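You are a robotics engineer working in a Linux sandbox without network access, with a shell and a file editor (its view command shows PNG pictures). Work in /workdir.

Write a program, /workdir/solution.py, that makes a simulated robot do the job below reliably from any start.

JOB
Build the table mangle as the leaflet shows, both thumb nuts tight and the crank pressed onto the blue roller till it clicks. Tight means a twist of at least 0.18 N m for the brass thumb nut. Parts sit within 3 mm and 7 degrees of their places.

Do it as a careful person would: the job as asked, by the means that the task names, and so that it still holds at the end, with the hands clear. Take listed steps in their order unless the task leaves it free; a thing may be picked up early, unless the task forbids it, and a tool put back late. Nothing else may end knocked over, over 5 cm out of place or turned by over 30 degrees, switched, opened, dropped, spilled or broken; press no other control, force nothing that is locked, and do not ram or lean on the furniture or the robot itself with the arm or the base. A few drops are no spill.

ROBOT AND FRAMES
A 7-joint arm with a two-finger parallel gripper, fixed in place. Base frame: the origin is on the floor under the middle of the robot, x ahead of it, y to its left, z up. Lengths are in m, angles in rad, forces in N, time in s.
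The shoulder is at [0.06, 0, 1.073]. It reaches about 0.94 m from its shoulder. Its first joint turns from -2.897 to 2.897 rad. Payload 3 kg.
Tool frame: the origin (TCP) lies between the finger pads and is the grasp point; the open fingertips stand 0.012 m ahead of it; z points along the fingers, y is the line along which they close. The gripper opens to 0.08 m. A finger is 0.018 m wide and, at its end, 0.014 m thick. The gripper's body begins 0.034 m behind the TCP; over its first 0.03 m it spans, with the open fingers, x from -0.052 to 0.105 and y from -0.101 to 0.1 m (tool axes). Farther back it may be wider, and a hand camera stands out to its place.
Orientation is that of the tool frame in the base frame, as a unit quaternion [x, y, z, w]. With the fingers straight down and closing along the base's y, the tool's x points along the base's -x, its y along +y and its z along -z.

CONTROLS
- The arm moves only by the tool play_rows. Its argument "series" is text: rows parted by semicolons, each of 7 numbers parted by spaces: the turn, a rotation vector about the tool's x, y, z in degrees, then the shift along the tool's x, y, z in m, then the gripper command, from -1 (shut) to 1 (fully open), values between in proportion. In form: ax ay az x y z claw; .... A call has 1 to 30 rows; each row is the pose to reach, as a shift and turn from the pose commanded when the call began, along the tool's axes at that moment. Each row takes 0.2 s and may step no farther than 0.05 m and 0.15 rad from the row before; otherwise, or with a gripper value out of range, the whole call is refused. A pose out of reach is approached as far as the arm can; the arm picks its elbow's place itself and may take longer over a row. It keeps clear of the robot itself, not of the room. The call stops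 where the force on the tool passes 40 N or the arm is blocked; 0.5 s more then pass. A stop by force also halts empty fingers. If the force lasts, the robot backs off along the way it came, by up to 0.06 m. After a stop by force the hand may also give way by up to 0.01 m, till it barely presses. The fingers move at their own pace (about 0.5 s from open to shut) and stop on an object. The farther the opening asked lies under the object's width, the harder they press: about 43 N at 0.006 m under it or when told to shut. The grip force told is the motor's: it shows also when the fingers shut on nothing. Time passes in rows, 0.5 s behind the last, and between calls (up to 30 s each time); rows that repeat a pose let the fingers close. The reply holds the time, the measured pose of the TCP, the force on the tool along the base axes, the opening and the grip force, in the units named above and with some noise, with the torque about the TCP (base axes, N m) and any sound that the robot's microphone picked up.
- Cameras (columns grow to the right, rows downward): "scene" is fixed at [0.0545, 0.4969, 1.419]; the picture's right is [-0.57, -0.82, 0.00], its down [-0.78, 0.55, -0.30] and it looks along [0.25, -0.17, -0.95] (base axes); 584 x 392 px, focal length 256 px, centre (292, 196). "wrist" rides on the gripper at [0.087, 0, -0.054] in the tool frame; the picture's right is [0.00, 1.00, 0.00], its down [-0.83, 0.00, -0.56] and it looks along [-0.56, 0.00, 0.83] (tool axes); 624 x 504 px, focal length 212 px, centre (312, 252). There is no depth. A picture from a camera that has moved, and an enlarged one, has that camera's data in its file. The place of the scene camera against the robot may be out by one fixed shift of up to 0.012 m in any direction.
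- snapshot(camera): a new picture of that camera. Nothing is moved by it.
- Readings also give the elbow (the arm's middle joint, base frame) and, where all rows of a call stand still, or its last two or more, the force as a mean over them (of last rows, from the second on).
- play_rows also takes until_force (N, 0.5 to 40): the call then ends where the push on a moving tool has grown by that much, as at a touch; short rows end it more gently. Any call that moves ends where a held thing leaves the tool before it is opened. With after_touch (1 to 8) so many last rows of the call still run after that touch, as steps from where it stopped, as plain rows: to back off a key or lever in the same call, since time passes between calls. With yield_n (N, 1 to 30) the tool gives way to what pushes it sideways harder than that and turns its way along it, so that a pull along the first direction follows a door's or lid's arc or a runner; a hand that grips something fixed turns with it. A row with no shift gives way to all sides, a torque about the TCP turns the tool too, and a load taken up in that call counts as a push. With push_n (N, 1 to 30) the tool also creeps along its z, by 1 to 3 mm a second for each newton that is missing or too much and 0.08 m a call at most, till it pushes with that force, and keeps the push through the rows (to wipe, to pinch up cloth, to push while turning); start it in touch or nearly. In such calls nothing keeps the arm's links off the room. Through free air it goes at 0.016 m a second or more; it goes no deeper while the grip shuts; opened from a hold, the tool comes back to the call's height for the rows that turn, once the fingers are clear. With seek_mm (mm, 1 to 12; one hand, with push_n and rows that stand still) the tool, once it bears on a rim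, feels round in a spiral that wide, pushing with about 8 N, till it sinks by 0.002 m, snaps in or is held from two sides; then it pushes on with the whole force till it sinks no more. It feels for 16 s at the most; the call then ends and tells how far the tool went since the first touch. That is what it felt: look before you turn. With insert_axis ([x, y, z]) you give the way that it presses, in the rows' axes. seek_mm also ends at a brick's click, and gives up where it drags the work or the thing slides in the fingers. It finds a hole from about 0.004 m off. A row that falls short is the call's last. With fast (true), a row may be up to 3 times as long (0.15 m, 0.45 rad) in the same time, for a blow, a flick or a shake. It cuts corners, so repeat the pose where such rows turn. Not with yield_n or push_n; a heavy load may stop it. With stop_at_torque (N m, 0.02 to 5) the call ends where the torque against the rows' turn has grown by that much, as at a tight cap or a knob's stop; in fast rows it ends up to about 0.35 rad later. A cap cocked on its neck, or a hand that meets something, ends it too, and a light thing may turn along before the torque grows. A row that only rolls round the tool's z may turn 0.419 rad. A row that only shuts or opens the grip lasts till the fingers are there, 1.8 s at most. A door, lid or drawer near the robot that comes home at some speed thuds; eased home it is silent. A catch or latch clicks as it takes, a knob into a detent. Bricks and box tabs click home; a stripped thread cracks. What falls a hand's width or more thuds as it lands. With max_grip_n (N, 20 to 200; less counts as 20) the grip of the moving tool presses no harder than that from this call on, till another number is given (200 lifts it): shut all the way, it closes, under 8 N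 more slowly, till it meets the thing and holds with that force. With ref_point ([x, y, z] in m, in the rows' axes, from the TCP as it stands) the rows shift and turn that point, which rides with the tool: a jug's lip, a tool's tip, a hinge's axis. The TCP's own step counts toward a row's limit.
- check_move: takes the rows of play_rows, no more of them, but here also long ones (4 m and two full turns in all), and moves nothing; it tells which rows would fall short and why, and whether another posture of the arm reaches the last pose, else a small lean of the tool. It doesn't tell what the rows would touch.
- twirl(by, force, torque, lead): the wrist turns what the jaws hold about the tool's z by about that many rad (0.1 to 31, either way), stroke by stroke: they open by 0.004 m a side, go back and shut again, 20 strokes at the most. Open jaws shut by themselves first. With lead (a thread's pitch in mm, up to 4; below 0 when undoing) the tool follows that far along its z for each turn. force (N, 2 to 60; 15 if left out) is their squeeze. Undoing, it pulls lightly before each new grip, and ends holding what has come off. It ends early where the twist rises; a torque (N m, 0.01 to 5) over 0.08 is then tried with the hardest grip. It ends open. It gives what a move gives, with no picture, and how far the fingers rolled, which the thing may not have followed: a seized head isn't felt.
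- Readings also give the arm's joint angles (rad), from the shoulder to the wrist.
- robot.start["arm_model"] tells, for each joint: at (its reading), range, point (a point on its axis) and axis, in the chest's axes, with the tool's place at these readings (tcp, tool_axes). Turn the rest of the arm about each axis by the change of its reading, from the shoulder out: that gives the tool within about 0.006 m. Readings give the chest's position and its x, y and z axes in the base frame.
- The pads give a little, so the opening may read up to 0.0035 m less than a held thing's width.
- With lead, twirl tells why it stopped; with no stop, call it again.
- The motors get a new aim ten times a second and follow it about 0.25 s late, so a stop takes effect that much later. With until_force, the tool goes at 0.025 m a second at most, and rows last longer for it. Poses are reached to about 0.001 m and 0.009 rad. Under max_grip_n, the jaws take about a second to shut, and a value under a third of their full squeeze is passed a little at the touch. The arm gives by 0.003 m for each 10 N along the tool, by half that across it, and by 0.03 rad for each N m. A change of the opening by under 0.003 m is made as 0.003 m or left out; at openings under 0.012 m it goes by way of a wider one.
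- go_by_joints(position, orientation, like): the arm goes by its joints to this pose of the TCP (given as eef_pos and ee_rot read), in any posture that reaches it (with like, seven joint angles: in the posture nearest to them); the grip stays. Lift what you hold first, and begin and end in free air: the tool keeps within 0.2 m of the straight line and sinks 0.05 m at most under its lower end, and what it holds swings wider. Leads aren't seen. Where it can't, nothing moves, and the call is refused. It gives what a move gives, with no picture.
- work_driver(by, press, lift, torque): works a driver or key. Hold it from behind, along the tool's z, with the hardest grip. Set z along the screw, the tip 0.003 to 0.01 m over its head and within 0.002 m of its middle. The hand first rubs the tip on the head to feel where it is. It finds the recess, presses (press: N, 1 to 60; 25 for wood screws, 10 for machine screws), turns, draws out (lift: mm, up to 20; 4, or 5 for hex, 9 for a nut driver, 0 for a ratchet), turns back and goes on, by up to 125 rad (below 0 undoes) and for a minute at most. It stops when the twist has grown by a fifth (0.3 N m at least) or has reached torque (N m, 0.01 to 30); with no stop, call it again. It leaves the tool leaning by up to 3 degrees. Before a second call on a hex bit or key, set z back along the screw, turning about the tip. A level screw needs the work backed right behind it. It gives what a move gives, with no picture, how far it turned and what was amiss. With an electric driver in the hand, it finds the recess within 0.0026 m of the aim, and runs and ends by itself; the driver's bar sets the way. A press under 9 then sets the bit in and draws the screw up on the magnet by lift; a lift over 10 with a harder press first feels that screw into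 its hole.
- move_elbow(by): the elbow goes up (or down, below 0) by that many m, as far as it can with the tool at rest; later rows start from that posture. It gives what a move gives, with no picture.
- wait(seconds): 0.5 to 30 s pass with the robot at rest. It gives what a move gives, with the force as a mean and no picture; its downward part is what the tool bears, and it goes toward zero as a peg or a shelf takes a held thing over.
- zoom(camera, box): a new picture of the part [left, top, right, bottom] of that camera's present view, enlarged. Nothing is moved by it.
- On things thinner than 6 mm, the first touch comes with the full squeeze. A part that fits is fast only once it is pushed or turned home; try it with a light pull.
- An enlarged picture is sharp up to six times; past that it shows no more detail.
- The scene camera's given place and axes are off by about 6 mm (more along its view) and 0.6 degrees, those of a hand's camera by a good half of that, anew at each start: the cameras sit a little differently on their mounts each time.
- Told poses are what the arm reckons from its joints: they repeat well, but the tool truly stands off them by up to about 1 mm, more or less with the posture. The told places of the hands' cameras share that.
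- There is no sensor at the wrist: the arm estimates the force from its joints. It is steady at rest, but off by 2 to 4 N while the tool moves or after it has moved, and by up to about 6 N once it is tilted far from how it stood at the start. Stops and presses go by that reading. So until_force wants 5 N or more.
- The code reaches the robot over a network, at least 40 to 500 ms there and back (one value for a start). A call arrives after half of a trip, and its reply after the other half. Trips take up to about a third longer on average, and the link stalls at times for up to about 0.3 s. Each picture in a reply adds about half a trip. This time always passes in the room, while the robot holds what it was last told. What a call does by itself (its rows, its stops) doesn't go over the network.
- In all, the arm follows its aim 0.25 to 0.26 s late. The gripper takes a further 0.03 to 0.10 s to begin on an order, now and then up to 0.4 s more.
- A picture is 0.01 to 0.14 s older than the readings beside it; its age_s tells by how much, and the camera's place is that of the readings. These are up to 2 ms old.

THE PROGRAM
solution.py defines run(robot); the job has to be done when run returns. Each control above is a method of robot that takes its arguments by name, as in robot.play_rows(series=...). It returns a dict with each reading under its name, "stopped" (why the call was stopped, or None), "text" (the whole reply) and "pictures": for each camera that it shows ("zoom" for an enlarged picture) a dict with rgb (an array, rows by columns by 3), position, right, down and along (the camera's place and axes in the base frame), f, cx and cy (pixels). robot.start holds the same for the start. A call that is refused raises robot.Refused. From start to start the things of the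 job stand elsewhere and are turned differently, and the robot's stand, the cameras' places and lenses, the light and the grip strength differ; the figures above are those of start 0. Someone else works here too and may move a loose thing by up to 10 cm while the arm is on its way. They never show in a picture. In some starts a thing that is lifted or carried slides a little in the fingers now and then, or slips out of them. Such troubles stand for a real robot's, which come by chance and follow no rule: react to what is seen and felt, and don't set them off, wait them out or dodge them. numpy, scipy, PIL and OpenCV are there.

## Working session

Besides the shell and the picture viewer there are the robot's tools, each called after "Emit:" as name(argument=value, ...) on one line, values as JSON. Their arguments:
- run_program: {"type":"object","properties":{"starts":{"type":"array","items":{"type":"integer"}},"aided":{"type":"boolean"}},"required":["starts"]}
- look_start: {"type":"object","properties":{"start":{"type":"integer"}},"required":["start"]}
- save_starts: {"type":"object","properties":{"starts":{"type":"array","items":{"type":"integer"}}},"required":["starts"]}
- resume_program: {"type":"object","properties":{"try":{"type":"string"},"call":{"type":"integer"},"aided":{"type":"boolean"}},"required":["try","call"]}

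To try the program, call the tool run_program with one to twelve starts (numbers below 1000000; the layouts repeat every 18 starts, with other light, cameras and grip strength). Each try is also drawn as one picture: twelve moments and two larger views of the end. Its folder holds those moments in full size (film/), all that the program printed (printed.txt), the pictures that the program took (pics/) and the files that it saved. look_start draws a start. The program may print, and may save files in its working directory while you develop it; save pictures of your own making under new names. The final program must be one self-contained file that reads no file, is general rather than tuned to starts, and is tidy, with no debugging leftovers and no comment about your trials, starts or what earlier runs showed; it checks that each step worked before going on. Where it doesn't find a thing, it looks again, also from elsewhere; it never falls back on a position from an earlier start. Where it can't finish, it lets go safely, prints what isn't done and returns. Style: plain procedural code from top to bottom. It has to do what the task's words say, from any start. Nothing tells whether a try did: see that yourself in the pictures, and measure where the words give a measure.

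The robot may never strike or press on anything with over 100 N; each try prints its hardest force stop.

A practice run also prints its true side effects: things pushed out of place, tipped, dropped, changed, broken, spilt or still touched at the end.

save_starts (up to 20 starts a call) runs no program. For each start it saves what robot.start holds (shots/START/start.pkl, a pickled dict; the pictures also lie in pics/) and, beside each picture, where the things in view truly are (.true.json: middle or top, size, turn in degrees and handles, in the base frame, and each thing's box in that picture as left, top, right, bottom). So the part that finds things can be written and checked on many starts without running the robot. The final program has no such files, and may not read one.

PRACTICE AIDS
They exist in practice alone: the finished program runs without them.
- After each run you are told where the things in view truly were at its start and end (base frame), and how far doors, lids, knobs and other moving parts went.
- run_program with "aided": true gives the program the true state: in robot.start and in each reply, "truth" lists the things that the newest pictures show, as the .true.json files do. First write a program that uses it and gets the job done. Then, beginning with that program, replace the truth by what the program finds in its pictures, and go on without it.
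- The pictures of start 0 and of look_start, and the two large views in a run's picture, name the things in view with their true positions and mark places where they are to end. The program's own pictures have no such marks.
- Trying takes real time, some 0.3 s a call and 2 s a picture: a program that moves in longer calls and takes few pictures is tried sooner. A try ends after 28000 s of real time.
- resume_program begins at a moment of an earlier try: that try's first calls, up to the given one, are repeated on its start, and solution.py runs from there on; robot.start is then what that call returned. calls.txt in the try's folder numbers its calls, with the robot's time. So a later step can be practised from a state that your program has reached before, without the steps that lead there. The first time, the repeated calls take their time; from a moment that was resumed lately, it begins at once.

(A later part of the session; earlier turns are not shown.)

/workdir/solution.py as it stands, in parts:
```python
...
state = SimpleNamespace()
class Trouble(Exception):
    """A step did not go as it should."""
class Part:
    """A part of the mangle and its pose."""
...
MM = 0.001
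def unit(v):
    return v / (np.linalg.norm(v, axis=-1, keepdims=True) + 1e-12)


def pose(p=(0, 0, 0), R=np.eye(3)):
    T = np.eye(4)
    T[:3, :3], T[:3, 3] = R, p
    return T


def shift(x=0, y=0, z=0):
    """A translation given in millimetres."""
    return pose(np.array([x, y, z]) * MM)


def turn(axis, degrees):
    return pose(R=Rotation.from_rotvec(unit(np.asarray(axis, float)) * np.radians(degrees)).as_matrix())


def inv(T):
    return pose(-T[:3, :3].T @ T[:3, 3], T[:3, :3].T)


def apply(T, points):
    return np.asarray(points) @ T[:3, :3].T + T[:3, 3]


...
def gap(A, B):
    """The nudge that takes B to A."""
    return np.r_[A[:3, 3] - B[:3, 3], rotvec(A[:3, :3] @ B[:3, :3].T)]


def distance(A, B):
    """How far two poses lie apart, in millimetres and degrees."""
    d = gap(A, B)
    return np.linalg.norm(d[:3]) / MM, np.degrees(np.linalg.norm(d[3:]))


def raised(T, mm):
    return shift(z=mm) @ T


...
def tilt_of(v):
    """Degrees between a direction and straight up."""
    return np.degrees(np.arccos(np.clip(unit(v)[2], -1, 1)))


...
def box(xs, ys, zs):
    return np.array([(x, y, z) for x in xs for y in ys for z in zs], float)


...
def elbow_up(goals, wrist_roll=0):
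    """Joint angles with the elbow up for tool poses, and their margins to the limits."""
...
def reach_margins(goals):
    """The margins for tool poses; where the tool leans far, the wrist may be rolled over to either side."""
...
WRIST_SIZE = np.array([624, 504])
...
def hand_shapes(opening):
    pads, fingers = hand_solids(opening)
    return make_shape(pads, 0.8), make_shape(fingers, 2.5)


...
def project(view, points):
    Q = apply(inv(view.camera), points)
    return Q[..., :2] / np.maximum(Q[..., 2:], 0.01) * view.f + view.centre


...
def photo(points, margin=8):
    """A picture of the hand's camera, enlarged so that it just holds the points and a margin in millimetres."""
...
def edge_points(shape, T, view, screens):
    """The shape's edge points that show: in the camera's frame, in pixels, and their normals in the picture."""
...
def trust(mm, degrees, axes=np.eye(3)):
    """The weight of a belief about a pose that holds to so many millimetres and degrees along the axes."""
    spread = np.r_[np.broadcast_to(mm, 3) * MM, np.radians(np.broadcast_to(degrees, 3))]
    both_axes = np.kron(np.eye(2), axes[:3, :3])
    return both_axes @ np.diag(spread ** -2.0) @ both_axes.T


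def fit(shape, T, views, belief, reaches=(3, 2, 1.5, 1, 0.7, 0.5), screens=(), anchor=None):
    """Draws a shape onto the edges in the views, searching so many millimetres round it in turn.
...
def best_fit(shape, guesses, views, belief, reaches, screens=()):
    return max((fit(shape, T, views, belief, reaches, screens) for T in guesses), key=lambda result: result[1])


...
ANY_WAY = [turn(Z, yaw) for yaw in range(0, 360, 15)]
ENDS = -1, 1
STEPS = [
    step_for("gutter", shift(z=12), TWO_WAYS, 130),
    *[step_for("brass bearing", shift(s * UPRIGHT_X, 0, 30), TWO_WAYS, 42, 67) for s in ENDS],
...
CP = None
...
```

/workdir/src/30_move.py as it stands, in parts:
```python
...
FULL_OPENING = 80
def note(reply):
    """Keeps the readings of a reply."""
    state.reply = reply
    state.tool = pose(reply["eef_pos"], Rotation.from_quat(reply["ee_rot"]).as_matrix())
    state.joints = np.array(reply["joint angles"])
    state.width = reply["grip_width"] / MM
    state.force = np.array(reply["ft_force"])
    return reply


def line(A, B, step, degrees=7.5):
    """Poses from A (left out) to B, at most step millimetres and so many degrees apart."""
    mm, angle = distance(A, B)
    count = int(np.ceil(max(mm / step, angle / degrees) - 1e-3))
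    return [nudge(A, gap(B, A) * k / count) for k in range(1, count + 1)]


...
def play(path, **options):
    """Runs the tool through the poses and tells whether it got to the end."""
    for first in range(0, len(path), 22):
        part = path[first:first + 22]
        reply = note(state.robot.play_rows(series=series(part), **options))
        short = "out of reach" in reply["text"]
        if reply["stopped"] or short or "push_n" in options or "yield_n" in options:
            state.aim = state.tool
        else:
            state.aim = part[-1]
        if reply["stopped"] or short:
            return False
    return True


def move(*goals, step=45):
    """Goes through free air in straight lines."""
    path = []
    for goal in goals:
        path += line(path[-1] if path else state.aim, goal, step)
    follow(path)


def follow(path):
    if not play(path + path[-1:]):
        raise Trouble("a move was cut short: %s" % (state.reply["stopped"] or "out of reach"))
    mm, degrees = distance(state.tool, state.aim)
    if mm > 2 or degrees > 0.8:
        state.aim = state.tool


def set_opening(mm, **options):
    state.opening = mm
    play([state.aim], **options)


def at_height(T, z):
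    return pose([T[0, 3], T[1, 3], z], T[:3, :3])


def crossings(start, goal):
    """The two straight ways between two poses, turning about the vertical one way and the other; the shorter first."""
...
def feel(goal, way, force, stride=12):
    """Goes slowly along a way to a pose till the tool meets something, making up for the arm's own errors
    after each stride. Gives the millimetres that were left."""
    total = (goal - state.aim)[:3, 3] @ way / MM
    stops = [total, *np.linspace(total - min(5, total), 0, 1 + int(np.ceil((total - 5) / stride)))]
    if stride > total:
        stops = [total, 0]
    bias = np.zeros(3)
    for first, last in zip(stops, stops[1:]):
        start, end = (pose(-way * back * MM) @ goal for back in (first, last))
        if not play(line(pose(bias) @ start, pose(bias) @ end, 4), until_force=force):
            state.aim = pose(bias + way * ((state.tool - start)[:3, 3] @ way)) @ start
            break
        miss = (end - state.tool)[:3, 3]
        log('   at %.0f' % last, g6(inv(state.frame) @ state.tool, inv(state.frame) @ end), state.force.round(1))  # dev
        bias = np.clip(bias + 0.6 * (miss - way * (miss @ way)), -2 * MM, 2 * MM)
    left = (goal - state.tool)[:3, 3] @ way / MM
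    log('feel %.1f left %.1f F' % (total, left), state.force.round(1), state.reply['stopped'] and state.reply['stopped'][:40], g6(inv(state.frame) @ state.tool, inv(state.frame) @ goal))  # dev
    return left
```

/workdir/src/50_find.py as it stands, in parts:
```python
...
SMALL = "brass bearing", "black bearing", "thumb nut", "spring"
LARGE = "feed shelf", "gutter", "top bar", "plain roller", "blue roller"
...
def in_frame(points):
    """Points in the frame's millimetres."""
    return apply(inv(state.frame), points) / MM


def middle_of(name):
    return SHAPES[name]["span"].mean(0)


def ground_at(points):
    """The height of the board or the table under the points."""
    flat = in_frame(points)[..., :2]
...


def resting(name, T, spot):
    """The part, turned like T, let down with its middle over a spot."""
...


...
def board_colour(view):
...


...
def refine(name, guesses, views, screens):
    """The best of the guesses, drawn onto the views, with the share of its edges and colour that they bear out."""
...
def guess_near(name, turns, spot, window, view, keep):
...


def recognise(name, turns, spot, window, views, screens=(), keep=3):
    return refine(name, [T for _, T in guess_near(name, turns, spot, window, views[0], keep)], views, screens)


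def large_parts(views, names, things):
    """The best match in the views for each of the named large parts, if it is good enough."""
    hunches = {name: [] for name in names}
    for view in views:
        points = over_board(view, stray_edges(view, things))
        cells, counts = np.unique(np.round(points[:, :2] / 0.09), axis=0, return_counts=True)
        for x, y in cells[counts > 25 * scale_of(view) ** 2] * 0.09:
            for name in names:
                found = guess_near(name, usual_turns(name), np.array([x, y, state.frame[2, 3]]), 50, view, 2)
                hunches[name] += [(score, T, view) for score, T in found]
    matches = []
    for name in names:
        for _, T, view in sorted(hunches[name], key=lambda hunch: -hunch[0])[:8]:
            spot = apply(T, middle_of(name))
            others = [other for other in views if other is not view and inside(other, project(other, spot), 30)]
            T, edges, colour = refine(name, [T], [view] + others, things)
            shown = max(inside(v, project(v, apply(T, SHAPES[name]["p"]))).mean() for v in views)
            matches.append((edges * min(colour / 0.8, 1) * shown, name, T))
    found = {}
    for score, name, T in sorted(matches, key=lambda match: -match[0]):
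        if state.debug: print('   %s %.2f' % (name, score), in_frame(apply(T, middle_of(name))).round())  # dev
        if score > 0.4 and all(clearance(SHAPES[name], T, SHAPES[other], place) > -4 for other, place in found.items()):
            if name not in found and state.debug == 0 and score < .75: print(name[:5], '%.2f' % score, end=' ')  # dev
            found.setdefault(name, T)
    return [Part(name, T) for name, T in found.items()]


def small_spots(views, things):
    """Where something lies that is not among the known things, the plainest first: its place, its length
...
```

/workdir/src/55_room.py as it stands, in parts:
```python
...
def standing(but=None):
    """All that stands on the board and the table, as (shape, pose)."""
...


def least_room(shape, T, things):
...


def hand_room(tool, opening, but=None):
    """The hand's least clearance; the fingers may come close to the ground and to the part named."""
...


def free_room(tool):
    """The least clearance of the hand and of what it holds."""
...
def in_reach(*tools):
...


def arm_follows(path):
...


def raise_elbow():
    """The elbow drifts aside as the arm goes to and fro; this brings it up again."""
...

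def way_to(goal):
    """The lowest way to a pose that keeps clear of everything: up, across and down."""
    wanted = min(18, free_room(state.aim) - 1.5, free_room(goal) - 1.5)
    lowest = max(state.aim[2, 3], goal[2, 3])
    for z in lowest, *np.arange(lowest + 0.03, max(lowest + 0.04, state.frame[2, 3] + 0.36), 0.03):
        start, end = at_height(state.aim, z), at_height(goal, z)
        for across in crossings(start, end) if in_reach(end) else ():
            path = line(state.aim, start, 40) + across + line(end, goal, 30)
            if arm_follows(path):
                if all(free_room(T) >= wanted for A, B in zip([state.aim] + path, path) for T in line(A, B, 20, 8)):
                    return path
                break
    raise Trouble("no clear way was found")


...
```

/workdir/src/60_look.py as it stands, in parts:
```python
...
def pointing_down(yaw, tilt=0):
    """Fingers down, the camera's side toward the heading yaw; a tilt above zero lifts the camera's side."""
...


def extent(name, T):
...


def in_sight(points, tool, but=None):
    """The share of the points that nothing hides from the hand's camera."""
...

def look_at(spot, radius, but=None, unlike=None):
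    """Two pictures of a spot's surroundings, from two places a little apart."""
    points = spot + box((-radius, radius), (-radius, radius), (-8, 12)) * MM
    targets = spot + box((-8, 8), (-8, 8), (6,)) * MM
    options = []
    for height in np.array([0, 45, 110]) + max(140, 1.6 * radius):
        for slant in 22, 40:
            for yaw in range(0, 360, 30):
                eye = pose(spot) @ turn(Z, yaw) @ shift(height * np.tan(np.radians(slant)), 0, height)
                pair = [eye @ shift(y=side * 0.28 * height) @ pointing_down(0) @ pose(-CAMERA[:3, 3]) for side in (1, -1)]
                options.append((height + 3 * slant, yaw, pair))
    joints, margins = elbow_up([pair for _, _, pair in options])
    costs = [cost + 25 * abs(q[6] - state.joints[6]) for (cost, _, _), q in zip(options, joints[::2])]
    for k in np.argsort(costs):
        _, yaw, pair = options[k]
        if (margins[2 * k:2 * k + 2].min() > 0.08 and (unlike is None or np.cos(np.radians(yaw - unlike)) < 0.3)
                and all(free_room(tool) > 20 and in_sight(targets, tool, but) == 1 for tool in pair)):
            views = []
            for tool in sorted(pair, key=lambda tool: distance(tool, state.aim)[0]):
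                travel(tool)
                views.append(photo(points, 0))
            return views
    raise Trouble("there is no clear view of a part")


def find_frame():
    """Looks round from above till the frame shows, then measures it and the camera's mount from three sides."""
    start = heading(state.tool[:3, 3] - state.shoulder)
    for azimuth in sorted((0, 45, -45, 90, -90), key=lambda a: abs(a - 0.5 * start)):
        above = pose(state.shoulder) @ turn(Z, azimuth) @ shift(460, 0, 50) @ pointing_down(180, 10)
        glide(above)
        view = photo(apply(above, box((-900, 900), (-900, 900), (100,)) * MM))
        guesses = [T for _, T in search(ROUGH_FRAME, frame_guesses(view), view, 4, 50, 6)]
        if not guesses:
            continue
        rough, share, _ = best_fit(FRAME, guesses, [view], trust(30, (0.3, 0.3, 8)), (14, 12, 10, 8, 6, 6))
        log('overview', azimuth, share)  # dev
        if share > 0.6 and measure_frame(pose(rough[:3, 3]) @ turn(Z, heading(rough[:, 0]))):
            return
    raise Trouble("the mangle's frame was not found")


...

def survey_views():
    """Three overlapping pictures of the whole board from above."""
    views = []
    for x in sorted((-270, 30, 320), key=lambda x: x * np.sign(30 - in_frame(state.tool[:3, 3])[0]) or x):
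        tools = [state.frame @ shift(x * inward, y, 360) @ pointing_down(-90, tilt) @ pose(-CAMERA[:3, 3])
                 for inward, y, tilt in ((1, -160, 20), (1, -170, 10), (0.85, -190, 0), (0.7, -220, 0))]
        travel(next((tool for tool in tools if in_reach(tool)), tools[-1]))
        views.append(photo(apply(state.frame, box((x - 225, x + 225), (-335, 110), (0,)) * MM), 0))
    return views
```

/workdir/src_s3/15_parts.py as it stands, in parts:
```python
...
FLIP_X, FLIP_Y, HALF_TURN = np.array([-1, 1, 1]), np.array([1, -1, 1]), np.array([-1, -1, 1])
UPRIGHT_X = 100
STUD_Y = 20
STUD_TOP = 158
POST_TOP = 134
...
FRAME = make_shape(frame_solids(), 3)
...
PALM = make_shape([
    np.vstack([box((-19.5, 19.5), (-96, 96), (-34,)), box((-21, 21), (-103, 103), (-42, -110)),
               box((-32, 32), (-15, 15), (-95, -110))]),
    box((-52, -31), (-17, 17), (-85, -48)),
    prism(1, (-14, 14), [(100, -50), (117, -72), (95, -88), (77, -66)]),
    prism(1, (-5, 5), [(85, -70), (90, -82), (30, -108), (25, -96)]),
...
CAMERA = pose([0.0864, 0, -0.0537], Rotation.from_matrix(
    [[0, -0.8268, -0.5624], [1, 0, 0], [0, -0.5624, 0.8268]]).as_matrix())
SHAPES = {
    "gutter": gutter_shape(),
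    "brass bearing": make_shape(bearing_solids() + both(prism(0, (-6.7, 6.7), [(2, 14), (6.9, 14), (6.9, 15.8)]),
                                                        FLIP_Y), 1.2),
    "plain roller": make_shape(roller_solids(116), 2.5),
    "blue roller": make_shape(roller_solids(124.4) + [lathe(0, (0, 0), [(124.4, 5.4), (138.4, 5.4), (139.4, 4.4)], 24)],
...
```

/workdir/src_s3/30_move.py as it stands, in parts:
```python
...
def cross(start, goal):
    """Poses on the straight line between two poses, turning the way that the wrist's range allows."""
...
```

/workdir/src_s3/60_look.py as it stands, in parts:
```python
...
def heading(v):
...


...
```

```bash
cd /workdir && for r in 020 021 022 023; do echo "#### $r"; sed -n '/^def run(robot)/,$p' runs/${r}_start7/solution.py | grep -v "^CP = '" | cut -c1-200; cat runs/${r}_start7/log.txt | cut -c1-220 | tail -32; done
```

```text
#### 020
def run(robot):
    robot = Spy(robot); state.debug = 0; resume(robot)
    step = STEPS[10]; fetch(step); seated = line_up(step); checkpoint(); log(state.held.T)
    feel(raised(seated, -12), -Z, 8, 8); peek('touch', 'thumb nut'); checkpoint()
    for k in range(3):
        r = note(robot.twirl(by=6.28, force=15, torque=0.25, lead=1.0)); log(r['text']); state.aim = state.tool
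        peek('tw%d' % k, 'thumb nut')
strokes: 4
[262] tw0 [-100.09   20.12  171.95] [([-100.2, 19.9, 155.6], 0, 78.0)]
[263] t: 526.0
eef_pos: [0.694, 0.0989, 0.9008]
ee_rot: [0.296, 0.955, 0.001, -0.004]
ft_force: [0.1, 0.0, 0.5]
mean force: [0.13, 0.09, 0.52]
ft_torque: [-0.11, -0.12, -0.02]
grip_width: 0.0374
finger_force: 0.1
joint angles: [0.367, 0.497, -0.232, 1.847, 0.159, 0.822, 0.653]
elbow: [0.2731, 0.062, 1.3121]
chest position: [-0.0002, -0.0001, 1.073]
chest axes: [[1.0, 0.0, 0.0], [0.0, 1.0, 0.0], [0.0, 0.0, 1.0]]
fingers rolled: 6.283
strokes: 4
[264] tw1 [-100.09   19.92  171.45] [([-100.2, 19.9, 154.6], 0, 78.0)]
[265] t: 554.8
eef_pos: [0.6938, 0.0991, 0.9004]
ee_rot: [0.293, 0.956, 0.001, -0.008]
ft_force: [0.1, -1.1, -0.2]
mean force: [0.05, -1.06, -0.06]
ft_torque: [0.13, 0.03, -0.1]
grip_width: 0.0374
finger_force: 0.2
joint angles: [0.361, 0.499, -0.227, 1.84, 0.159, 0.833, 0.648]
elbow: [0.2741, 0.061, 1.312]
chest position: [-0.0002, -0.0001, 1.073]
chest axes: [[1.0, 0.0, 0.0], [0.0, 1.0, 0.0], [0.0, 0.0, 1.0]]
fingers rolled: 6.283
strokes: 4
[266] tw2 [-100.28   19.72  171.05] [([-100.2, 19.9, 153.6], 0, 78.0)]
#### 021
def run(robot):
    robot = Spy(robot); state.debug = 0; resume(robot)
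    play([state.aim] * 2, push_n=8, seek_mm=3); brief(state.reply); peek('seek', 'thumb nut')
    for k in range(3):
        r = note(robot.twirl(by=31, force=15, torque=0.26, lead=1.0)); brief(r); state.aim = state.tool
        peek('tw%d' % k, 'thumb nut')
[261] {'stopped': 'stopped in row 2: it sank and bears again, or is held from two sides; the commanded pose is now the measured one', 't': 472.9, 'eef_pos': [0.6948, 0.0985, 0.8908], 'ft_force': [-1.1, -1.3, 1.5], 'mean 
[261] TEXT 0]]
stopped in row 2: it sank and bears again, or is held from two sides; the commanded pose is now the measured one
[262] seek [-99.7   20.72 161.45] [([-100.2, 19.9, 155.6], 0, 78.0)]
[263] {'stopped': None, 't': 534.1, 'eef_pos': [0.6942, 0.0983, 0.8881], 'ft_force': [0.2, 0.2, 0.3], 'mean force': [0.15, 0.11, 0.35], 'ft_torque': [-0.17, -0.02, -0.06], 'grip_width': 0.0377, 'finger_force': 0.0, 'fing
[263] TEXT 0]]
fingers rolled: 17.279
strokes: 7
[264] tw0 [-99.49  20.13 158.75] [([-100.2, 19.9, 153.6], 0, 168.0)]
[265] {'stopped': None, 't': 594.1, 'eef_pos': [0.694, 0.099, 0.8862], 'ft_force': [-0.1, -0.4, 0.2], 'mean force': [-0.55, -0.46, 0.4], 'ft_torque': [0.11, 0.14, -0.07], 'grip_width': 0.0377, 'finger_force': 0.1, 'finge
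[265] TEXT 0]]
fingers rolled: 15.708
strokes: 6
[266] tw1 [-100.19   19.92  156.85] [([-100.2, 19.9, 150.6], 0, -13.0)]
[267] {'stopped': 'the twist at the wrist rose to the torque asked for', 't': 628.9, 'eef_pos': [0.6941, 0.0988, 0.8848], 'ft_force': [0.5, -1.2, 0.6], 'mean force': [0.46, -1.19, 0.6], 'ft_torque': [0.07, 0.12, -0.07], 
[267] TEXT 0]]
fingers rolled: 4.8
strokes: 4
stopped: the twist at the wrist rose to the torque asked for
[268] tw2 [-99.99  20.02 155.45] [([-100.2, 19.9, 149.6], 0, 61.0)]
#### 022
def run(robot):
    robot = Spy(robot); state.debug = 0; resume(robot); state.calls = 268
    state.built.append(Part('thumb nut', state.frame @ STEPS[10].place)); state.held = None; state.aim = state.tool; state.opening = 37
    set_opening(0); log(state.width, state.reply['ft_torque'])
    for k in range(10):
        play([state.aim @ turn(Z, 2.5)] * 3); log(k, state.reply['ft_torque'], g6(state.tool, state.aim), [t['yaw'] for t in TRUTH if t['n'] == 'thumb nut'])
        if abs(state.reply['ft_torque'][2]) > 0.45: break
    set_opening(37); state.aim = state.tool; photo(state.tool[:3, 3], 20); log([t['yaw'] for t in TRUTH if t['n'] == 'thumb nut' and t['call'] == state.calls])
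    move(raised(state.aim, 25))
    step = STEPS[11]; fetch(step); screw_on(step); move(raised(state.aim, 25))
    step = STEPS[12]; fetch(step); seated = line_up(step); checkpoint(); W = ('crank', 'blue roller', 'table mangle frame'); peek('c0', W)
    log(seek_in(seated, step, 10)); peek('c1', W); checkpoint()
[291] gripped w 23.5 of 25.0 F [ 0.  -0.8  1.4] [-0.09  0.09  0.06  0.19  0.18 -0.16]
[292] in hand 0.91/0.94 w 23.5 [ 0.71  0.05  0.06  0.01 -0.17  2.14] [-0.03  0.    0.43  0.12 -0.84  0.54]
[293] seat room 6.2
[295] in hand 0.93/0.94 w 23.5 [-0.    0.   -0.    0.01 -0.03  0.02] [-0.54  0.    0.24 -0.02 -0.67  0.7 ]
[296] frame here 0.87 [-0.13  0.15  0.14 -0.06 -0.03  0.02]
[297]    at 15 [ 0.2  -0.78 -0.82  0.16  0.06 -0.14] [-0.3 -0.7  0.3]
[298]    at 7 [ 0.38  0.32 -0.4   0.16  0.06 -0.14] [-1.4  0.9  1. ]
[299] feel 19.8 left 0.9 F [-0.9 -0.5  2.6] stopped in row 2: the force on the tool  [-0.01  0.01  0.92  0.16  0.06 -0.04]
[300] twirl None 17.104 [100.31 -19.92 160.84]
[301] twirl None 15.708 [ 99.91 -19.93 159.44]
[302] twirl the twist at the wrist rose to the torque asked for 5.253 [100.6  -19.51 159.64]
[303] CHECKPOINT
[303] ===== crank
[307] seen 0.81 1.00 [  7.36  59.76   0.5   -0.05   0.09 -90.26]
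[307] grip (5, 0, 0) tilt 16 36
[309] hover fit 0.85 [ 0.6  -0.18 -0.27 -0.88  1.47  0.03]
[311]    at 0 [-0.27 -0.16  0.49  0.3   0.04 -0.29] [ 0.9 -1.   1.7]
[311] feel 30.0 left 0.5 F [ 0.9 -1.   1.7] None [-0.27 -0.16  0.49  0.3   0.04 -0.29]
[312] gripped w 20.9 of 22.0 F [ 0.5 -1.1  0.8] [ 0.05  0.37  0.69 -0.03  0.1  -0.24]
[313] in hand 0.79/0.81 w 20.9 [-0.9  -0.05 -0.35  0.31 -0.08 -0.33] [-0.32  0.   -0.67  0.82 -0.67  0.26]
[314] seat room 5.7
[316] in hand 0.70/0.76 w 20.9 [-0.02 -0.02 -0.03  0.12  0.01  0.04] [-0.13 -0.07 -0.19  0.7   0.12 -0.18]
[317] frame here 0.00 [-0.  0. -0.  0.  0.  0.]
[317] CHECKPOINT
[318] c0 [153.28   0.37  93.64] [-0.2 -1.7 -1.6] [('table mangle frame', [0.3, -9.4, 78.6], 0, -91.0), ('blue roller', [9.2, -0.3, 88.6], 90, -1.0), ('crank', [181.7, 27.7, 89.6], 90, -1.0)]
[319]    at 21 [ 0.2   0.09 -0.35 -0.03  0.1   0.01] [ 1.  -2.9 -1.2]
[320]    at 11 [ 0.82 -0.08 -0.55  0.05  0.02  0.  ] [ 0.5 -3.7 -3.3]
[321]    at 0 [ 0.03  0.23 -0.65  0.05  0.18  0.  ] [ 1.5 -2.4 -4. ]
[321] feel 26.0 left 0.0 F [ 1.5 -2.4 -4. ] None [ 0.03  0.23 -0.65  0.05  0.18  0.  ]
[321] 0.028350194738102016
[322] c1 [128.17   0.25  93.14] [ 1.5 -2.4 -4. ] [('table mangle frame', [0.3, -9.4, 78.6], 0, -91.0), ('blue roller', [8.2, -0.3, 88.6], 90, -1.0), ('crank', [155.7, 28.2, 88.6], 90, -1.0)]
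[322] CHECKPOINT
#### 023
def run(robot):
    robot = Spy(robot); state.debug = 0; resume(robot); W = ('crank', 'blue roller', 'table mangle frame')
    way = -state.frame[:3, 0]
    for k in range(12):
        play([pose(way * MM) @ state.aim] * 3); log(k, in_frame(state.aim[:3, 3]), state.reply['stopped'], state.reply['text'].split('chest axes')[-1][50:]); peek('p%d' % k, W)
        if state.reply['stopped'] or abs(state.force[1]) > 32 or 'click' in state.reply['text']: break
    checkpoint()
    for k in range(8):
        play([pose(-way * MM) @ state.aim] * 3); peek('q%d' % k, W)
        if in_frame(state.tool[:3, 3])[0] > 128.5: break
    let_go(); peek('open', W); move(raised(state.aim, 40)); peek('up', W); note(robot.wait(seconds=3)); peek('later', W); checkpoint()
[329] 3 [124.15   0.02  94.33] None 1, -0.0001, 1.0]]
heard: snap
[330] p3 [124.88  -0.01  93.24] [ 0.3 -6.2 -5.1] [('table ', [0.3, -9.4, 78.6], 0, -91.0), ('blue r', [7.2, -0.3, 88.6], 90, -1.0), ('crank', [152.7, 27.2, 88.6], 90, -1.0)]
[331] 4 [123.15   0.02  94.33] None 1, -0.0001, 1.0]]
[332] p4 [124.78   0.09  93.14] [ 0.  -7.8 -4.4] [('table ', [0.3, -9.4, 78.6], 0, -91.0), ('blue r', [7.2, -0.3, 88.6], 90, -1.0), ('crank', [152.7, 28.2, 88.6], 90, -1.0)]
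[333] 5 [122.15   0.02  94.33] None 1, -0.0002, 1.0]]
[334] p5 [124.68  -0.01  93.24] [ 0.1 -9.4 -4.6] [('table ', [0.3, -9.4, 78.6], 0, -91.0), ('blue r', [7.2, -0.3, 88.6], 90, -1.0), ('crank', [152.7, 27.2, 88.6], 90, -1.0)]
[335] 6 [121.15   0.02  94.33] None 1, -0.0002, 1.0]]
[336] p6 [124.58  -0.21  93.24] [  0.6 -11.2  -4.9] [('table ', [0.3, -9.4, 78.6], 0, -91.0), ('blue r', [7.2, -0.3, 88.6], 90, -2.0), ('crank', [151.7, 27.1, 88.6], 90, -1.0)]
[337] 7 [120.15   0.02  94.33] None 1, -0.0003, 1.0]]
[338] p7 [124.48  -0.41  93.34] [  1.3 -13.   -5.4] [('table ', [0.3, -9.4, 78.6], 0, -91.0), ('blue r', [7.2, -0.3, 88.6], 90, -2.0), ('crank', [151.7, 27.1, 88.6], 90, -1.0)]
[339] 8 [119.15   0.02  94.33] None 1, -0.0003, 1.0]]
[340] p8 [124.38  -0.22  93.34] [ -0.7 -13.   -4.9] [('table ', [0.3, -9.4, 78.6], 0, -91.0), ('blue r', [7.2, -0.3, 88.6], 90, -2.0), ('crank', [151.7, 27.1, 88.6], 90, -1.0)]
[341] 9 [118.15   0.02  94.33] None 1, -0.0003, 1.0]]
[342] p9 [124.38  -0.12  93.04] [ -0.7 -14.7  -5. ] [('table ', [0.3, -9.4, 78.6], 0, -91.0), ('blue r', [7.2, -0.3, 88.6], 90, -2.0), ('crank', [151.7, 27.1, 88.6], 90, -1.0)]
[343] 10 [117.15   0.02  94.33] None 1, -0.0004, 1.0]]
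[344] p10 [124.18  -0.32  93.14] [  0.3 -16.3  -5.5] [('table ', [0.3, -9.4, 78.6], 0, -91.0), ('blue r', [7.2, -0.3, 88.6], 90, -2.0), ('crank', [151.7, 27.1, 88.6], 90, -1.0)]
[345] 11 [116.15   0.02  94.33] None 1, -0.0004, 1.0]]
[346] p11 [124.08  -0.32  93.14] [  1.1 -17.9  -6. ] [('table ', [-0.7, -9.4, 78.6], 0, -91.0), ('blue r', [7.2, -0.3, 88.6], 90, -2.0), ('crank', [151.7, 27.1, 88.6], 90, -1.0)]
[346] CHECKPOINT
[348] q0 [123.98  -0.32  93.14] [  0.4 -16.2  -5.6] [('table ', [-0.7, -9.4, 78.6], 0, -91.0), ('blue r', [7.2, -0.3, 88.6], 90, -2.0), ('crank', [151.7, 27.1, 88.6], 90, -1.0)]
[350] q1 [123.88  -0.32  93.14] [ -0.4 -14.4  -5.2] [('table ', [-0.7, -9.4, 78.6], 0, -91.0), ('blue r', [6.2, -0.3, 88.6], 90, -2.0), ('crank', [151.7, 27.1, 88.6], 90, -1.0)]
[352] q2 [123.88  -0.32  93.14] [  0.2 -12.5  -5.7] [('table ', [-0.7, -9.4, 78.6], 0, -91.0), ('blue r', [6.2, -0.3, 88.6], 90, -2.0), ('crank', [151.7, 27.1, 88.6], 90, -1.0)]
[354] q3 [123.59  -0.53  93.34] [  0.6 -11.   -5.7] [('table ', [-0.7, -9.4, 78.6], 0, -91.0), ('blue r', [6.2, -0.3, 88.6], 90, -2.0), ('crank', [151.7, 27.1, 88.6], 90, -1.0)]
[356] q4 [123.69  -0.53  93.34] [-0.3 -9.2 -5.2] [('table ', [-0.7, -9.4, 78.6], 0, -91.0), ('blue r', [6.2, -0.3, 88.6], 90, -2.0), ('crank', [151.7, 27.1, 88.6], 90, -1.0)]
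[358] q5 [123.68  -0.23  93.24] [-0.5 -7.5 -4.8] [('table ', [-0.7, -9.4, 78.6], 0, -91.0), ('blue r', [6.2, -0.3, 88.6], 90, -2.0), ('crank', [151.7, 27.1, 88.6], 90, -1.0)]
[360] q6 [123.68  -0.33  93.24] [ 0.  -5.5 -4.7] [('table ', [-0.7, -9.4, 78.6], 0, -91.0), ('blue r', [6.2, -0.3, 88.6], 90, -2.0), ('crank', [151.7, 27.1, 88.6], 90, -1.0)]
[362] q7 [123.78  -0.33  93.24] [ 0.2 -3.5 -4.5] [('table ', [-0.7, -9.4, 78.6], 0, -91.0), ('blue r', [7.2, -0.3, 88.6], 90, -2.0), ('crank', [151.7, 27.1, 88.6], 90, -1.0)]
[364] open [123.78  -0.13  94.44] [ 0.6 -1.6 -1.2] [('table ', [-0.7, -9.4, 78.6], 0, -91.0), ('blue r', [8.2, -0.3, 88.6], 90, -1.0), ('crank', [152.7, 27.2, 79.6], 90, -1.0)]
[366] up [124.07   0.28 134.64] [ 1.  -1.6 -0.6] [('table ', [-0.7, -9.4, 78.6], 0, -91.0), ('blue r', [9.2, -0.3, 88.6], 90, 179.0), ('crank', [153.8, 23.2, 71.6], 90, -1.0)]
[368] later [124.08   0.18 134.24] [ 1.  -1.6 -0.7] [('table ', [-0.7, -9.4, 78.6], 0, -91.0), ('blue r', [10.2, -0.2, 88.6], 90, 179.0), ('crank', [154.0, 11.2, 62.6], 90, -1.0)]
[368] CHECKPOINT
```

```bash
cd /workdir && head -14 runs/022_start7/log.txt | cut -c1-200; cat runs/022_start7/printed.txt | head -20; grep -n "twirl" runs/022_start7/replies.txt | cut -c1-420; grep -h -E "spring|black bearing" runs/01[6-9]_start7/log.txt runs/02[0-4]_start7/log.txt | cut -c1-160 | tail -30
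```

```text
[269] 23.8 [0.01, 0.12, 0.07]
[270] 0 [0.01, -0.02, 0.2] [ 0.    0.    0.1  -0.12  0.12  0.65] [94.0, 94.0, 78.0, -57.0, 59.0]
[271] 1 [-0.03, -0.12, 0.32] [ 0.    0.1   0.1  -0.14  0.01  0.62] [94.0, 94.0, 78.0, -57.0, 57.0]
[272] 2 [0.01, -0.26, 0.22] [ 0.    0.1   0.1  -0.16  0.    0.69] [94.0, 94.0, 78.0, -57.0, 54.0]
[273] 3 [0.14, -0.22, 0.2] [ 0.1   0.    0.   -0.06 -0.02  0.87] [94.0, 94.0, 78.0, -57.0, 53.0]
[274] 4 [0.06, 0.0, 0.17] [ 0.    0.1   0.1  -0.18  0.    0.81] [94.0, 94.0, 78.0, -57.0, 52.0]
[275] 5 [-0.09, -0.09, 0.19] [ 0.1   0.1   0.1  -0.17  0.12  0.52] [94.0, 94.0, 78.0, -57.0, 52.0]
[276] 6 [-0.08, 0.02, 0.18] [ 0.1   0.1   0.1  -0.12 -0.13  0.44] [94.0, 94.0, 78.0, -57.0, 51.0]
[277] 7 [-0.09, -0.06, 0.23] [ 0.    0.1   0.1  -0.11 -0.02  0.46] [94.0, 94.0, 78.0, -57.0, 51.0]
[278] 8 [-0.14, 0.07, 0.31] [-0.1   0.1   0.1   0.05  0.16  0.71] [94.0, 94.0, 78.0, -57.0, 51.0]
[279] 9 [-0.25, 0.03, 0.18] [ 0.    0.1   0.1  -0.07  0.19  0.71] [94.0, 94.0, 78.0, -57.0, 51.0]
[281] [50.0]
[282] CHECKPOINT
[282] ===== thumb nut
32:300 twirl {'by': 31, 'torque': 0.3, 'lead': 1} t: 730.3 | eef_pos: [0.6508, -0.1008, 0.8902] | ee_rot: [0.937, 0.35, 0.006, -0.003] | ft_force: [-0.4, -0.1, 1.2] | mean force: [-0.34, -0.06, 1.24] | ft_torque: [0.06, -0.04, -0.02] | grip_width: 0.0377 | finger_force: 0.0 | joint angles: [0.29, 0.44, -0.476, 2.032, 0.314, 0.733, 2.042] | elbow: [0.263, 0.0209, 1.3279] | chest position: [-0.0002, -0.0001, 1.073] | c
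33:301 twirl {'by': 31, 'torque': 0.3, 'lead': 1} t: 790.0 | eef_pos: [0.6508, -0.1004, 0.8888] | ee_rot: [0.937, 0.35, 0.006, -0.001] | ft_force: [-0.2, -0.8, 0.0] | mean force: [-0.25, -0.93, 0.08] | ft_torque: [0.06, 0.05, 0.0] | grip_width: 0.0377 | finger_force: 0.1 | joint angles: [0.264, 0.435, -0.447, 2.033, 0.29, 0.723, 2.065] | elbow: [0.2629, 0.0179, 1.3281] | chest position: [-0.0002, -0.0001, 1.073] | ch
34:302 twirl {'by': 31, 'torque': 0.3, 'lead': 1} t: 831.7 | eef_pos: [0.6512, -0.1011, 0.889] | ee_rot: [0.291, 0.957, -0.001, 0.006] | ft_force: [-0.1, -0.3, -0.3] | mean force: [-0.11, -0.29, -0.21] | ft_torque: [0.01, 0.1, 0.0] | grip_width: 0.0377 | finger_force: 0.1 | joint angles: [-0.03, 0.398, -0.143, 2.04, 0.08, 0.698, 0.368] | elbow: [0.2571, -0.0182, 1.3329] | chest position: [-0.0002, -0.0001, 1.073] | c
[127] ===== black bearing
[148] 22 [ 0.24 -0.12 22.11  0.18 -0.01  0.04] F [-1.2 -0.5  1.4] [0.06, -0.03, 0.05] [('blue roller', [11.2, -0.2, 88.6], 90), ('black bearing', [-99.9, -0.1, 
[150] 16 [ 0.35 -0.42 16.31  0.18 -0.01  0.04] F [-1.2 -0.7  1. ] [0.06, -0.03, 0.09] [('blue roller', [11.2, -0.2, 88.6], 90), ('black bearing', [-99.9, -0.1, 
[152] 13 [ 0.15 -0.53 12.61  0.18 -0.01  0.04] F [-0.4 -0.9  0.5] [0.05, 0.06, 0.01] [('blue roller', [11.2, -0.2, 88.6], 90), ('black bearing', [-99.9, -0.1, 1
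[154] 11.5 [ 0.34 -0.32 11.61  0.18 -0.01  0.04] F [-0.2 -1.3  0.1] [0.09, -0.01, 0.03] [('blue roller', [11.2, -0.2, 88.6], 90), ('black bearing', [-99.9, -0.1
[156] 10 [ 0.24 -0.32 10.11  0.18 -0.01  0.04] F [ 0.2 -0.7  1.2] [0.06, 0.06, 0.02] [('blue roller', [11.2, -0.2, 88.6], 90), ('black bearing', [-99.9, -0.1, 1
[158] 8.5 [ 0.45 -0.62  8.81  0.18 -0.01  0.04] F [-0.2 -0.8  1.3] [0.05, 0.01, 0.06] [('blue roller', [11.2, -0.2, 88.6], 90), ('black bearing', [-99.9, -0.1, 
[160] 7 [ 0.45 -0.52  6.61  0.18 -0.01  0.04] F [-0.6 -0.6  1.1] [0.08, 0.03, 0.11] [('blue roller', [11.2, -0.2, 88.6], 90), ('black bearing', [-99.9, -0.1, 11
[162] 5 [ 0.45 -0.42  4.61  0.18 -0.01  0.04] F [-0.1 -1.3  1. ] [0.1, 0.07, 0.11] [('blue roller', [10.2, -0.2, 88.6], 90), ('black bearing', [-99.9, -0.1, 112
[164] 3 [ 0.45 -0.52  2.81  0.18 -0.01  0.04] F [-0.4 -2.5  0.3] [0.18, 0.0, 0.06] [('blue roller', [9.2, -0.3, 88.6], 90), ('black bearing', [-99.9, -0.1, 110.
[166] 1 [ 0.15 -0.73  0.91  0.18 -0.01  0.04] F [-0.6 -2.1  1.3] [0.16, -0.06, 0.09] [('blue roller', [9.2, -0.3, 88.6], 90), ('black bearing', [-99.9, -0.1, 10
[168] 0 [ 0.04 -0.33 -0.09  0.18 -0.01  0.04] F [-0.8 -2.   2.1] [0.17, -0.09, 0.07] [('blue roller', [9.2, -0.3, 88.6], 90), ('black bearing', [-99.9, -0.1, 10
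[127] ===== black bearing
[149] ===== black bearing
[170] ===== spring
[205] TROUBLE the spring did not go in
[208] black bearing [-99.9  -0.1 107.6] 0 180
[208] spring [  0.7 -91.4 215.7] 10 81
[208] black bearing [ 99.2  -0.7 107.6] 4 180
[208] spring [-376.  -232.8   11.7] 0 -64
[170] ===== spring
[200] ===== spring
[244] black bearing [-99.9  -0.1 107.6] 2 180
[244] spring [-98.9   0.9 121.6] 2 -93
[244] black bearing [ 99.2  -0.7 107.6] 5 180
[244] spring [ 99.2  -2.7 121.6] 5 -37
```

```bash
cd /workdir && cp -r src src_s4 && python - <<'EOF'
import re
def sub(path, old, new, count=1):
    s = open(path).read()
    assert old in s, (path, old)
    open(path, 'w').write(s.replace(old, new, count))

# ---- moving
sub('src/30_move.py', '''    state.force = np.array(reply["ft_force"])
    return reply
''', '''    state.force = np.array(reply["ft_force"])
    state.heard += reply["text"].partition("heard:")[2].partition("\\n")[0]
    return reply
''')
sub('src/30_move.py', '''        if reply["stopped"] or short or "push_n" in options or "yield_n" in options:
            state.aim = state.tool
        else:
            state.aim = part[-1]
        if reply["stopped"] or short:
''', '''        state.aim = state.tool if reply["stopped"] or short or "push_n" in options else part[-1]
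        if state.held and state.width < 3:
            name, state.held = state.held.name, None
            raise Trouble("the %s has slipped out of the fingers" % name)
        if reply["stopped"] or short:
''')
sub('src/30_move.py', '''        log('   at %.0f' % last, g6(inv(state.frame) @ state.tool, inv(state.frame) @ end), state.force.round(1))  # dev
''', '')

# ---- ways
s = open('src/55_room.py').read()
a = s.index('def way_to(goal):')
s = s[:a] + '''def keeps_clear(start, path, room):
    return all(free_room(T) >= room for A, B in zip([start] + path, path) for T in line(A, B, 20, 8))


def way_to(goal):
    """The lowest way to a pose that keeps clear of everything: up, across and down."""
    at_start, at_goal = (min(18, free_room(T) - 1.5) for T in (state.aim, goal))
    straight = line(state.aim, goal, 15)
    if max(distance(state.aim, goal)) < 20 and keeps_clear(state.aim, straight, min(at_start, at_goal)):
        return straight
    lowest = max(state.aim[2, 3], goal[2, 3])
    for z in lowest, *np.arange(lowest + 0.02, max(lowest + 0.07, state.frame[2, 3] + 0.36), 0.02):
        start, end = at_height(state.aim, z), at_height(goal, z)
        up, down = line(state.aim, start, 30), line(end, goal, 25)
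        for across in crossings(start, end) if in_reach(end) else ():
            if arm_follows(up + across + down):
                if keeps_clear(start, across, 18) and keeps_clear(state.aim, up, min(at_start, 3)) \\
                        and keeps_clear(end, down, min(at_goal, 8)):
                    return up + across + down
                break
    raise Trouble("no clear way was found")


def travel(goal):
    if free_room(state.aim) > 15:
        raise_elbow()
    follow(way_to(goal))


def draw_back():
    """Leaves a tight place by the way that the hand came in."""
    if state.way_back is not None:
        goal, state.way_back = state.way_back(), None
        move(goal, step=10)


def come_back(way, point):
    """Notes that the hand has to go back along a way till it is level with a point."""
    state.way_back = lambda: pose(way * max(0, (point - state.aim[:3, 3]) @ way)) @ state.aim
'''
s = s.replace('''        goal, state.way_back = state.way_back(), None
        move(goal, step=10)


def come_back(way, point):
    """Notes that the hand has to go back along a way till it is level with a point."""
    state.way_back = lambda: pose(way * max(0, (point - state.aim[:3, 3]) @ way)) @ state.aim
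''', '''        (way, start), state.way_back = state.way_back, None
        move(pose(way * max(0, (start - state.aim)[:3, 3] @ way)) @ state.aim, step=10)
''')
open('src/55_room.py', 'w').write(s)

# ---- looking
s = open('src/60_look.py').read()
a, b = s.index('def look_at('), s.index('def find_frame')
s = s[:a] + '''def look_at(spot, radius, part=None, unlike=None):
    """Two pictures of a spot's surroundings, from two places a little apart that show most of the part there.
    Unlike is a view from whose side they are not to be taken."""
    points = spot + box((-radius, radius), (-radius, radius), (-8, 12)) * MM
    targets = spot + box((-8, 8), (-8, 8), (6,)) * MM
    if part:
        skin = SHAPES[part.name]["skin"]
        targets = apply(part.T, skin[::1 + len(skin) // 40])
    options = []
    for height in np.array([0, 45, 110]) + max(140, 1.6 * radius):
        for slant in 22, 40:
            for yaw in range(0, 360, 30):
                eye = pose(spot) @ turn(Z, yaw) @ shift(height * np.tan(np.radians(slant)), 0, height)
                if unlike is None or unit(unlike.camera[:2, 3] - spot[:2]) @ eye[:2, 0] < 0.2:
                    pair = [eye @ shift(y=side * 0.28 * height) @ pointing_down(0) @ pose(-CAMERA[:3, 3]) for side in ENDS]
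                    options.append(SimpleNamespace(cost=height + 3 * slant, pair=pair))
    joints, margins = elbow_up([option.pair for option in options])
    for option, q, margin in zip(options, joints[::2], margins.reshape(-1, 2)):
        option.cost += 25 * abs(q[6] - state.joints[6]) if margin.min() > 0.08 else np.inf
    best, least = None, np.inf
    for option in sorted(options, key=lambda option: option.cost):
        if option.cost >= least:
            break
        cost = option.cost + 300 * sum(1 - in_sight(targets, tool, part) for tool in option.pair)
        if cost < least and all(free_room(tool) > 22 for tool in option.pair):
            best, least = option, cost
    if best is None:
        raise Trouble("there is no clear view of a part")
    views = []
    for tool in sorted(best.pair, key=lambda tool: distance(tool, state.aim)[0]):
        travel(tool)
        views.append(photo(points, 0))
    return views


''' + s[b:]
a = s.index('def survey_views')
s = s[:a] + '''def survey_views(aside):
    """Three overlapping pictures of the whole board from above; the camera stands aside by so many millimetres."""
    views = []
    for x in sorted((-270, 30, 320), reverse=bool(in_frame(state.tool[:3, 3])[0] > 30)):
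        tools = [state.frame @ shift(x * inward + aside, y, 360) @ pointing_down(-90, tilt) @ pose(-CAMERA[:3, 3])
                 for inward, y, tilt in ((1, -160, 20), (1, -170, 10), (0.85, -190, 0), (0.7, -220, 0))]
        travel(next((tool for tool in tools if in_reach(tool)), tools[-1]))
        views.append(photo(apply(state.frame, box((x - 225, x + 225), (-335, 110), (0,)) * MM), 0))
    return views
'''
open('src/60_look.py', 'w').write(s)
sub('src/15_parts.py', 'UPRIGHT_X = 100\n', 'ENDS = -1, 1\nUPRIGHT_X = 100\n')
EOF
cat > src/65_survey.py <<'EOF'

# ---------------------------------------------------------------- keeping track of the loose parts

def radius_of(name):
    return np.linalg.norm(np.diff(SHAPES[name]["span"], axis=0)) / 2 / MM


def centre_of(part):
    return apply(part.T, middle_of(part.name))


def lean_of(name, T):
    """Degrees by which a part leans out of the way that it usually lies."""
    if name.endswith("roller"):
        return abs(tilt_of(T[:3, 0]) - 90)
    lean = tilt_of(T[:3, 2])
    return min(lean, 180 - lean) if name in ("spring", "crank") else lean


def missing():
    """The names of the parts whose whereabouts are not known."""
    names = [step.name for step in STEPS]
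    for part in state.built + state.loose + [state.held] * bool(state.held):
        names.remove(part.name)
    return list(dict.fromkeys(names))


def best_match(names, spot, views, but=None):
    """Which of the named parts lies near a spot, and how; None unless the views bear it out."""
    things, best, most = standing(but), None, 0.55
    for turns in usual_turns, all_turns:
        for name in names:
            if turns is usual_turns or name in SMALL:
                window = 40 if name == "crank" and not but else 16
                guesses = [T for _, T in guess_near(name, turns(name), spot, window, views[0], 4)]
                T, edges, colour = refine(name, guesses + ([but.T] if but else []), views, things)
                score = edges * min(colour / 0.8, 1) - 0.04 * (turns is all_turns)
                if T is not None: log('   %s %s e%.2f c%.2f lean %.0f' % (name, turns.__name__[0], edges, colour, lean_of(name, T)))  # dev
                if score > most and least_room(SHAPES[name], T, things) > -4:
                    best, most = Part(name, T), score
        if most > 0.78:
            break
    if best and best.name == "spring" and best.T[2, 2] < 0:
        best.T = best.T @ shift(z=24) @ turn(X, 180)
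    seen_log(best, most, spot, views)  # dev
    return best


def locate(part):
    """Measures how a loose part lies, from a second side if need be; forgets it where it is gone."""
    views = [None]
    for _ in range(2):
        views = look_at(centre_of(part), radius_of(part.name) + 10, part, views[0])
        match = best_match([part.name], centre_of(part), views, part)
        if match:
            part.T = match.T
            return
    state.loose.remove(part)
    raise Trouble("the %s is no longer where it was" % part.name)


def still_there(part, views):
    views = sorted(views, key=lambda view: np.linalg.norm(project(view, centre_of(part)) - WRIST_SIZE / 2))[:1]
    T, edges, colour = refine(part.name, [part.T], views, standing(part))
    log('   still', part.name, '%.2f %.2f' % (edges, colour), '%.1f' % distance(T, part.T)[0])  # dev
    return edges * min(colour / 0.6, 1) > 0.4 and distance(T, part.T)[0] < 7


def placed(parts):
    return [(SHAPES[part.name], part.T) for part in parts]


def survey():
    """Looks over the whole board for the missing parts, each time from a little elsewhere,
    and goes close to whatever lies there unexplained."""
    state.opening = FULL_OPENING
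    views = survey_views((0, -70, 70)[state.surveys % 3])
    state.surveys += 1
    state.grey = np.median([board_colour(view) for view in views], axis=0)
    keep_views(views, 'wide')  # dev
    state.loose = [part for part in state.loose if still_there(part, views)]
    state.loose += large_parts(views, [name for name in missing() if name in LARGE], placed(state.built + state.loose))
    log('survey, large done; missing', missing())  # dev
    tried = []
    while wanted := [name for name in missing() if name not in LARGE]:
        spot = next((spot for spot in small_spots(views, placed(state.built + state.loose))
                     if all(np.linalg.norm(spot.place - place) > 10 * MM for place in tried)), None)
        if spot is None:
            break
        tried.append(spot.place)
        names = [name for name in wanted if spot.tints[name] > (0.15 if name == "black bearing" else 0.4)]
        log('spot', in_frame(spot.place).round(), 'len %.0f area %.0f' % (spot.length, spot.area), names)  # dev
        if names and (match := best_match(names, spot.place, look_at(spot.place, 70 if "crank" in names else 36))):
            state.loose.append(match)
    log('survey done; missing', missing())  # dev
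EOF
cat > src/70_grip.py <<'EOF'

# ---------------------------------------------------------------- taking hold of parts and putting them down

HOVER = 38


def around(count):
    return [turn(Z, 180 * k / count)[:3, 0] for k in range(count)]


def grip_spots(name):
    """Where a part can be gripped from above: (point, line of closing, width, tilts of the tool, cost)."""
    slight, wide = (0, 8, 16, -8, -16, 26), (0, 10, -10, 15, -15, 25, -25, -30, 35, 46)
    if name in ("gutter", "plain roller", "blue roller", "top bar"):
        z, width = {"gutter": (18, 55.4), "top bar": (22.5, 13.8)}.get(name, (0, 38))
        return [((x, 0, z), Y, width, slight, abs(x) / 5) for x in (0, 12, -12, 22, -22, 31, -31)]
    if name.endswith("bearing"):
        peg = [((0, 0, 27.5), X, 9, (0, 10, -10, 15, -15), 0)] if name == "black bearing" else []
        return peg + [((0, y, 7), X, 23, wide, abs(y)) for y in (0, 3, -3)] + [((0, 0, 7), Y, 27.8, wide, 12)]
    if name == "spring":
        return [((0, 0, z), axis, 17.6, wide, cost) for z, cost in ((18, 0), (12, 10)) for axis in around(8)]
    if name == "thumb nut":
        return [((0, 0, 10.5), turn(Z, 15)[:3, :3] @ axis, 25, wide, 0) for axis in around(6)]
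    if name == "crank":
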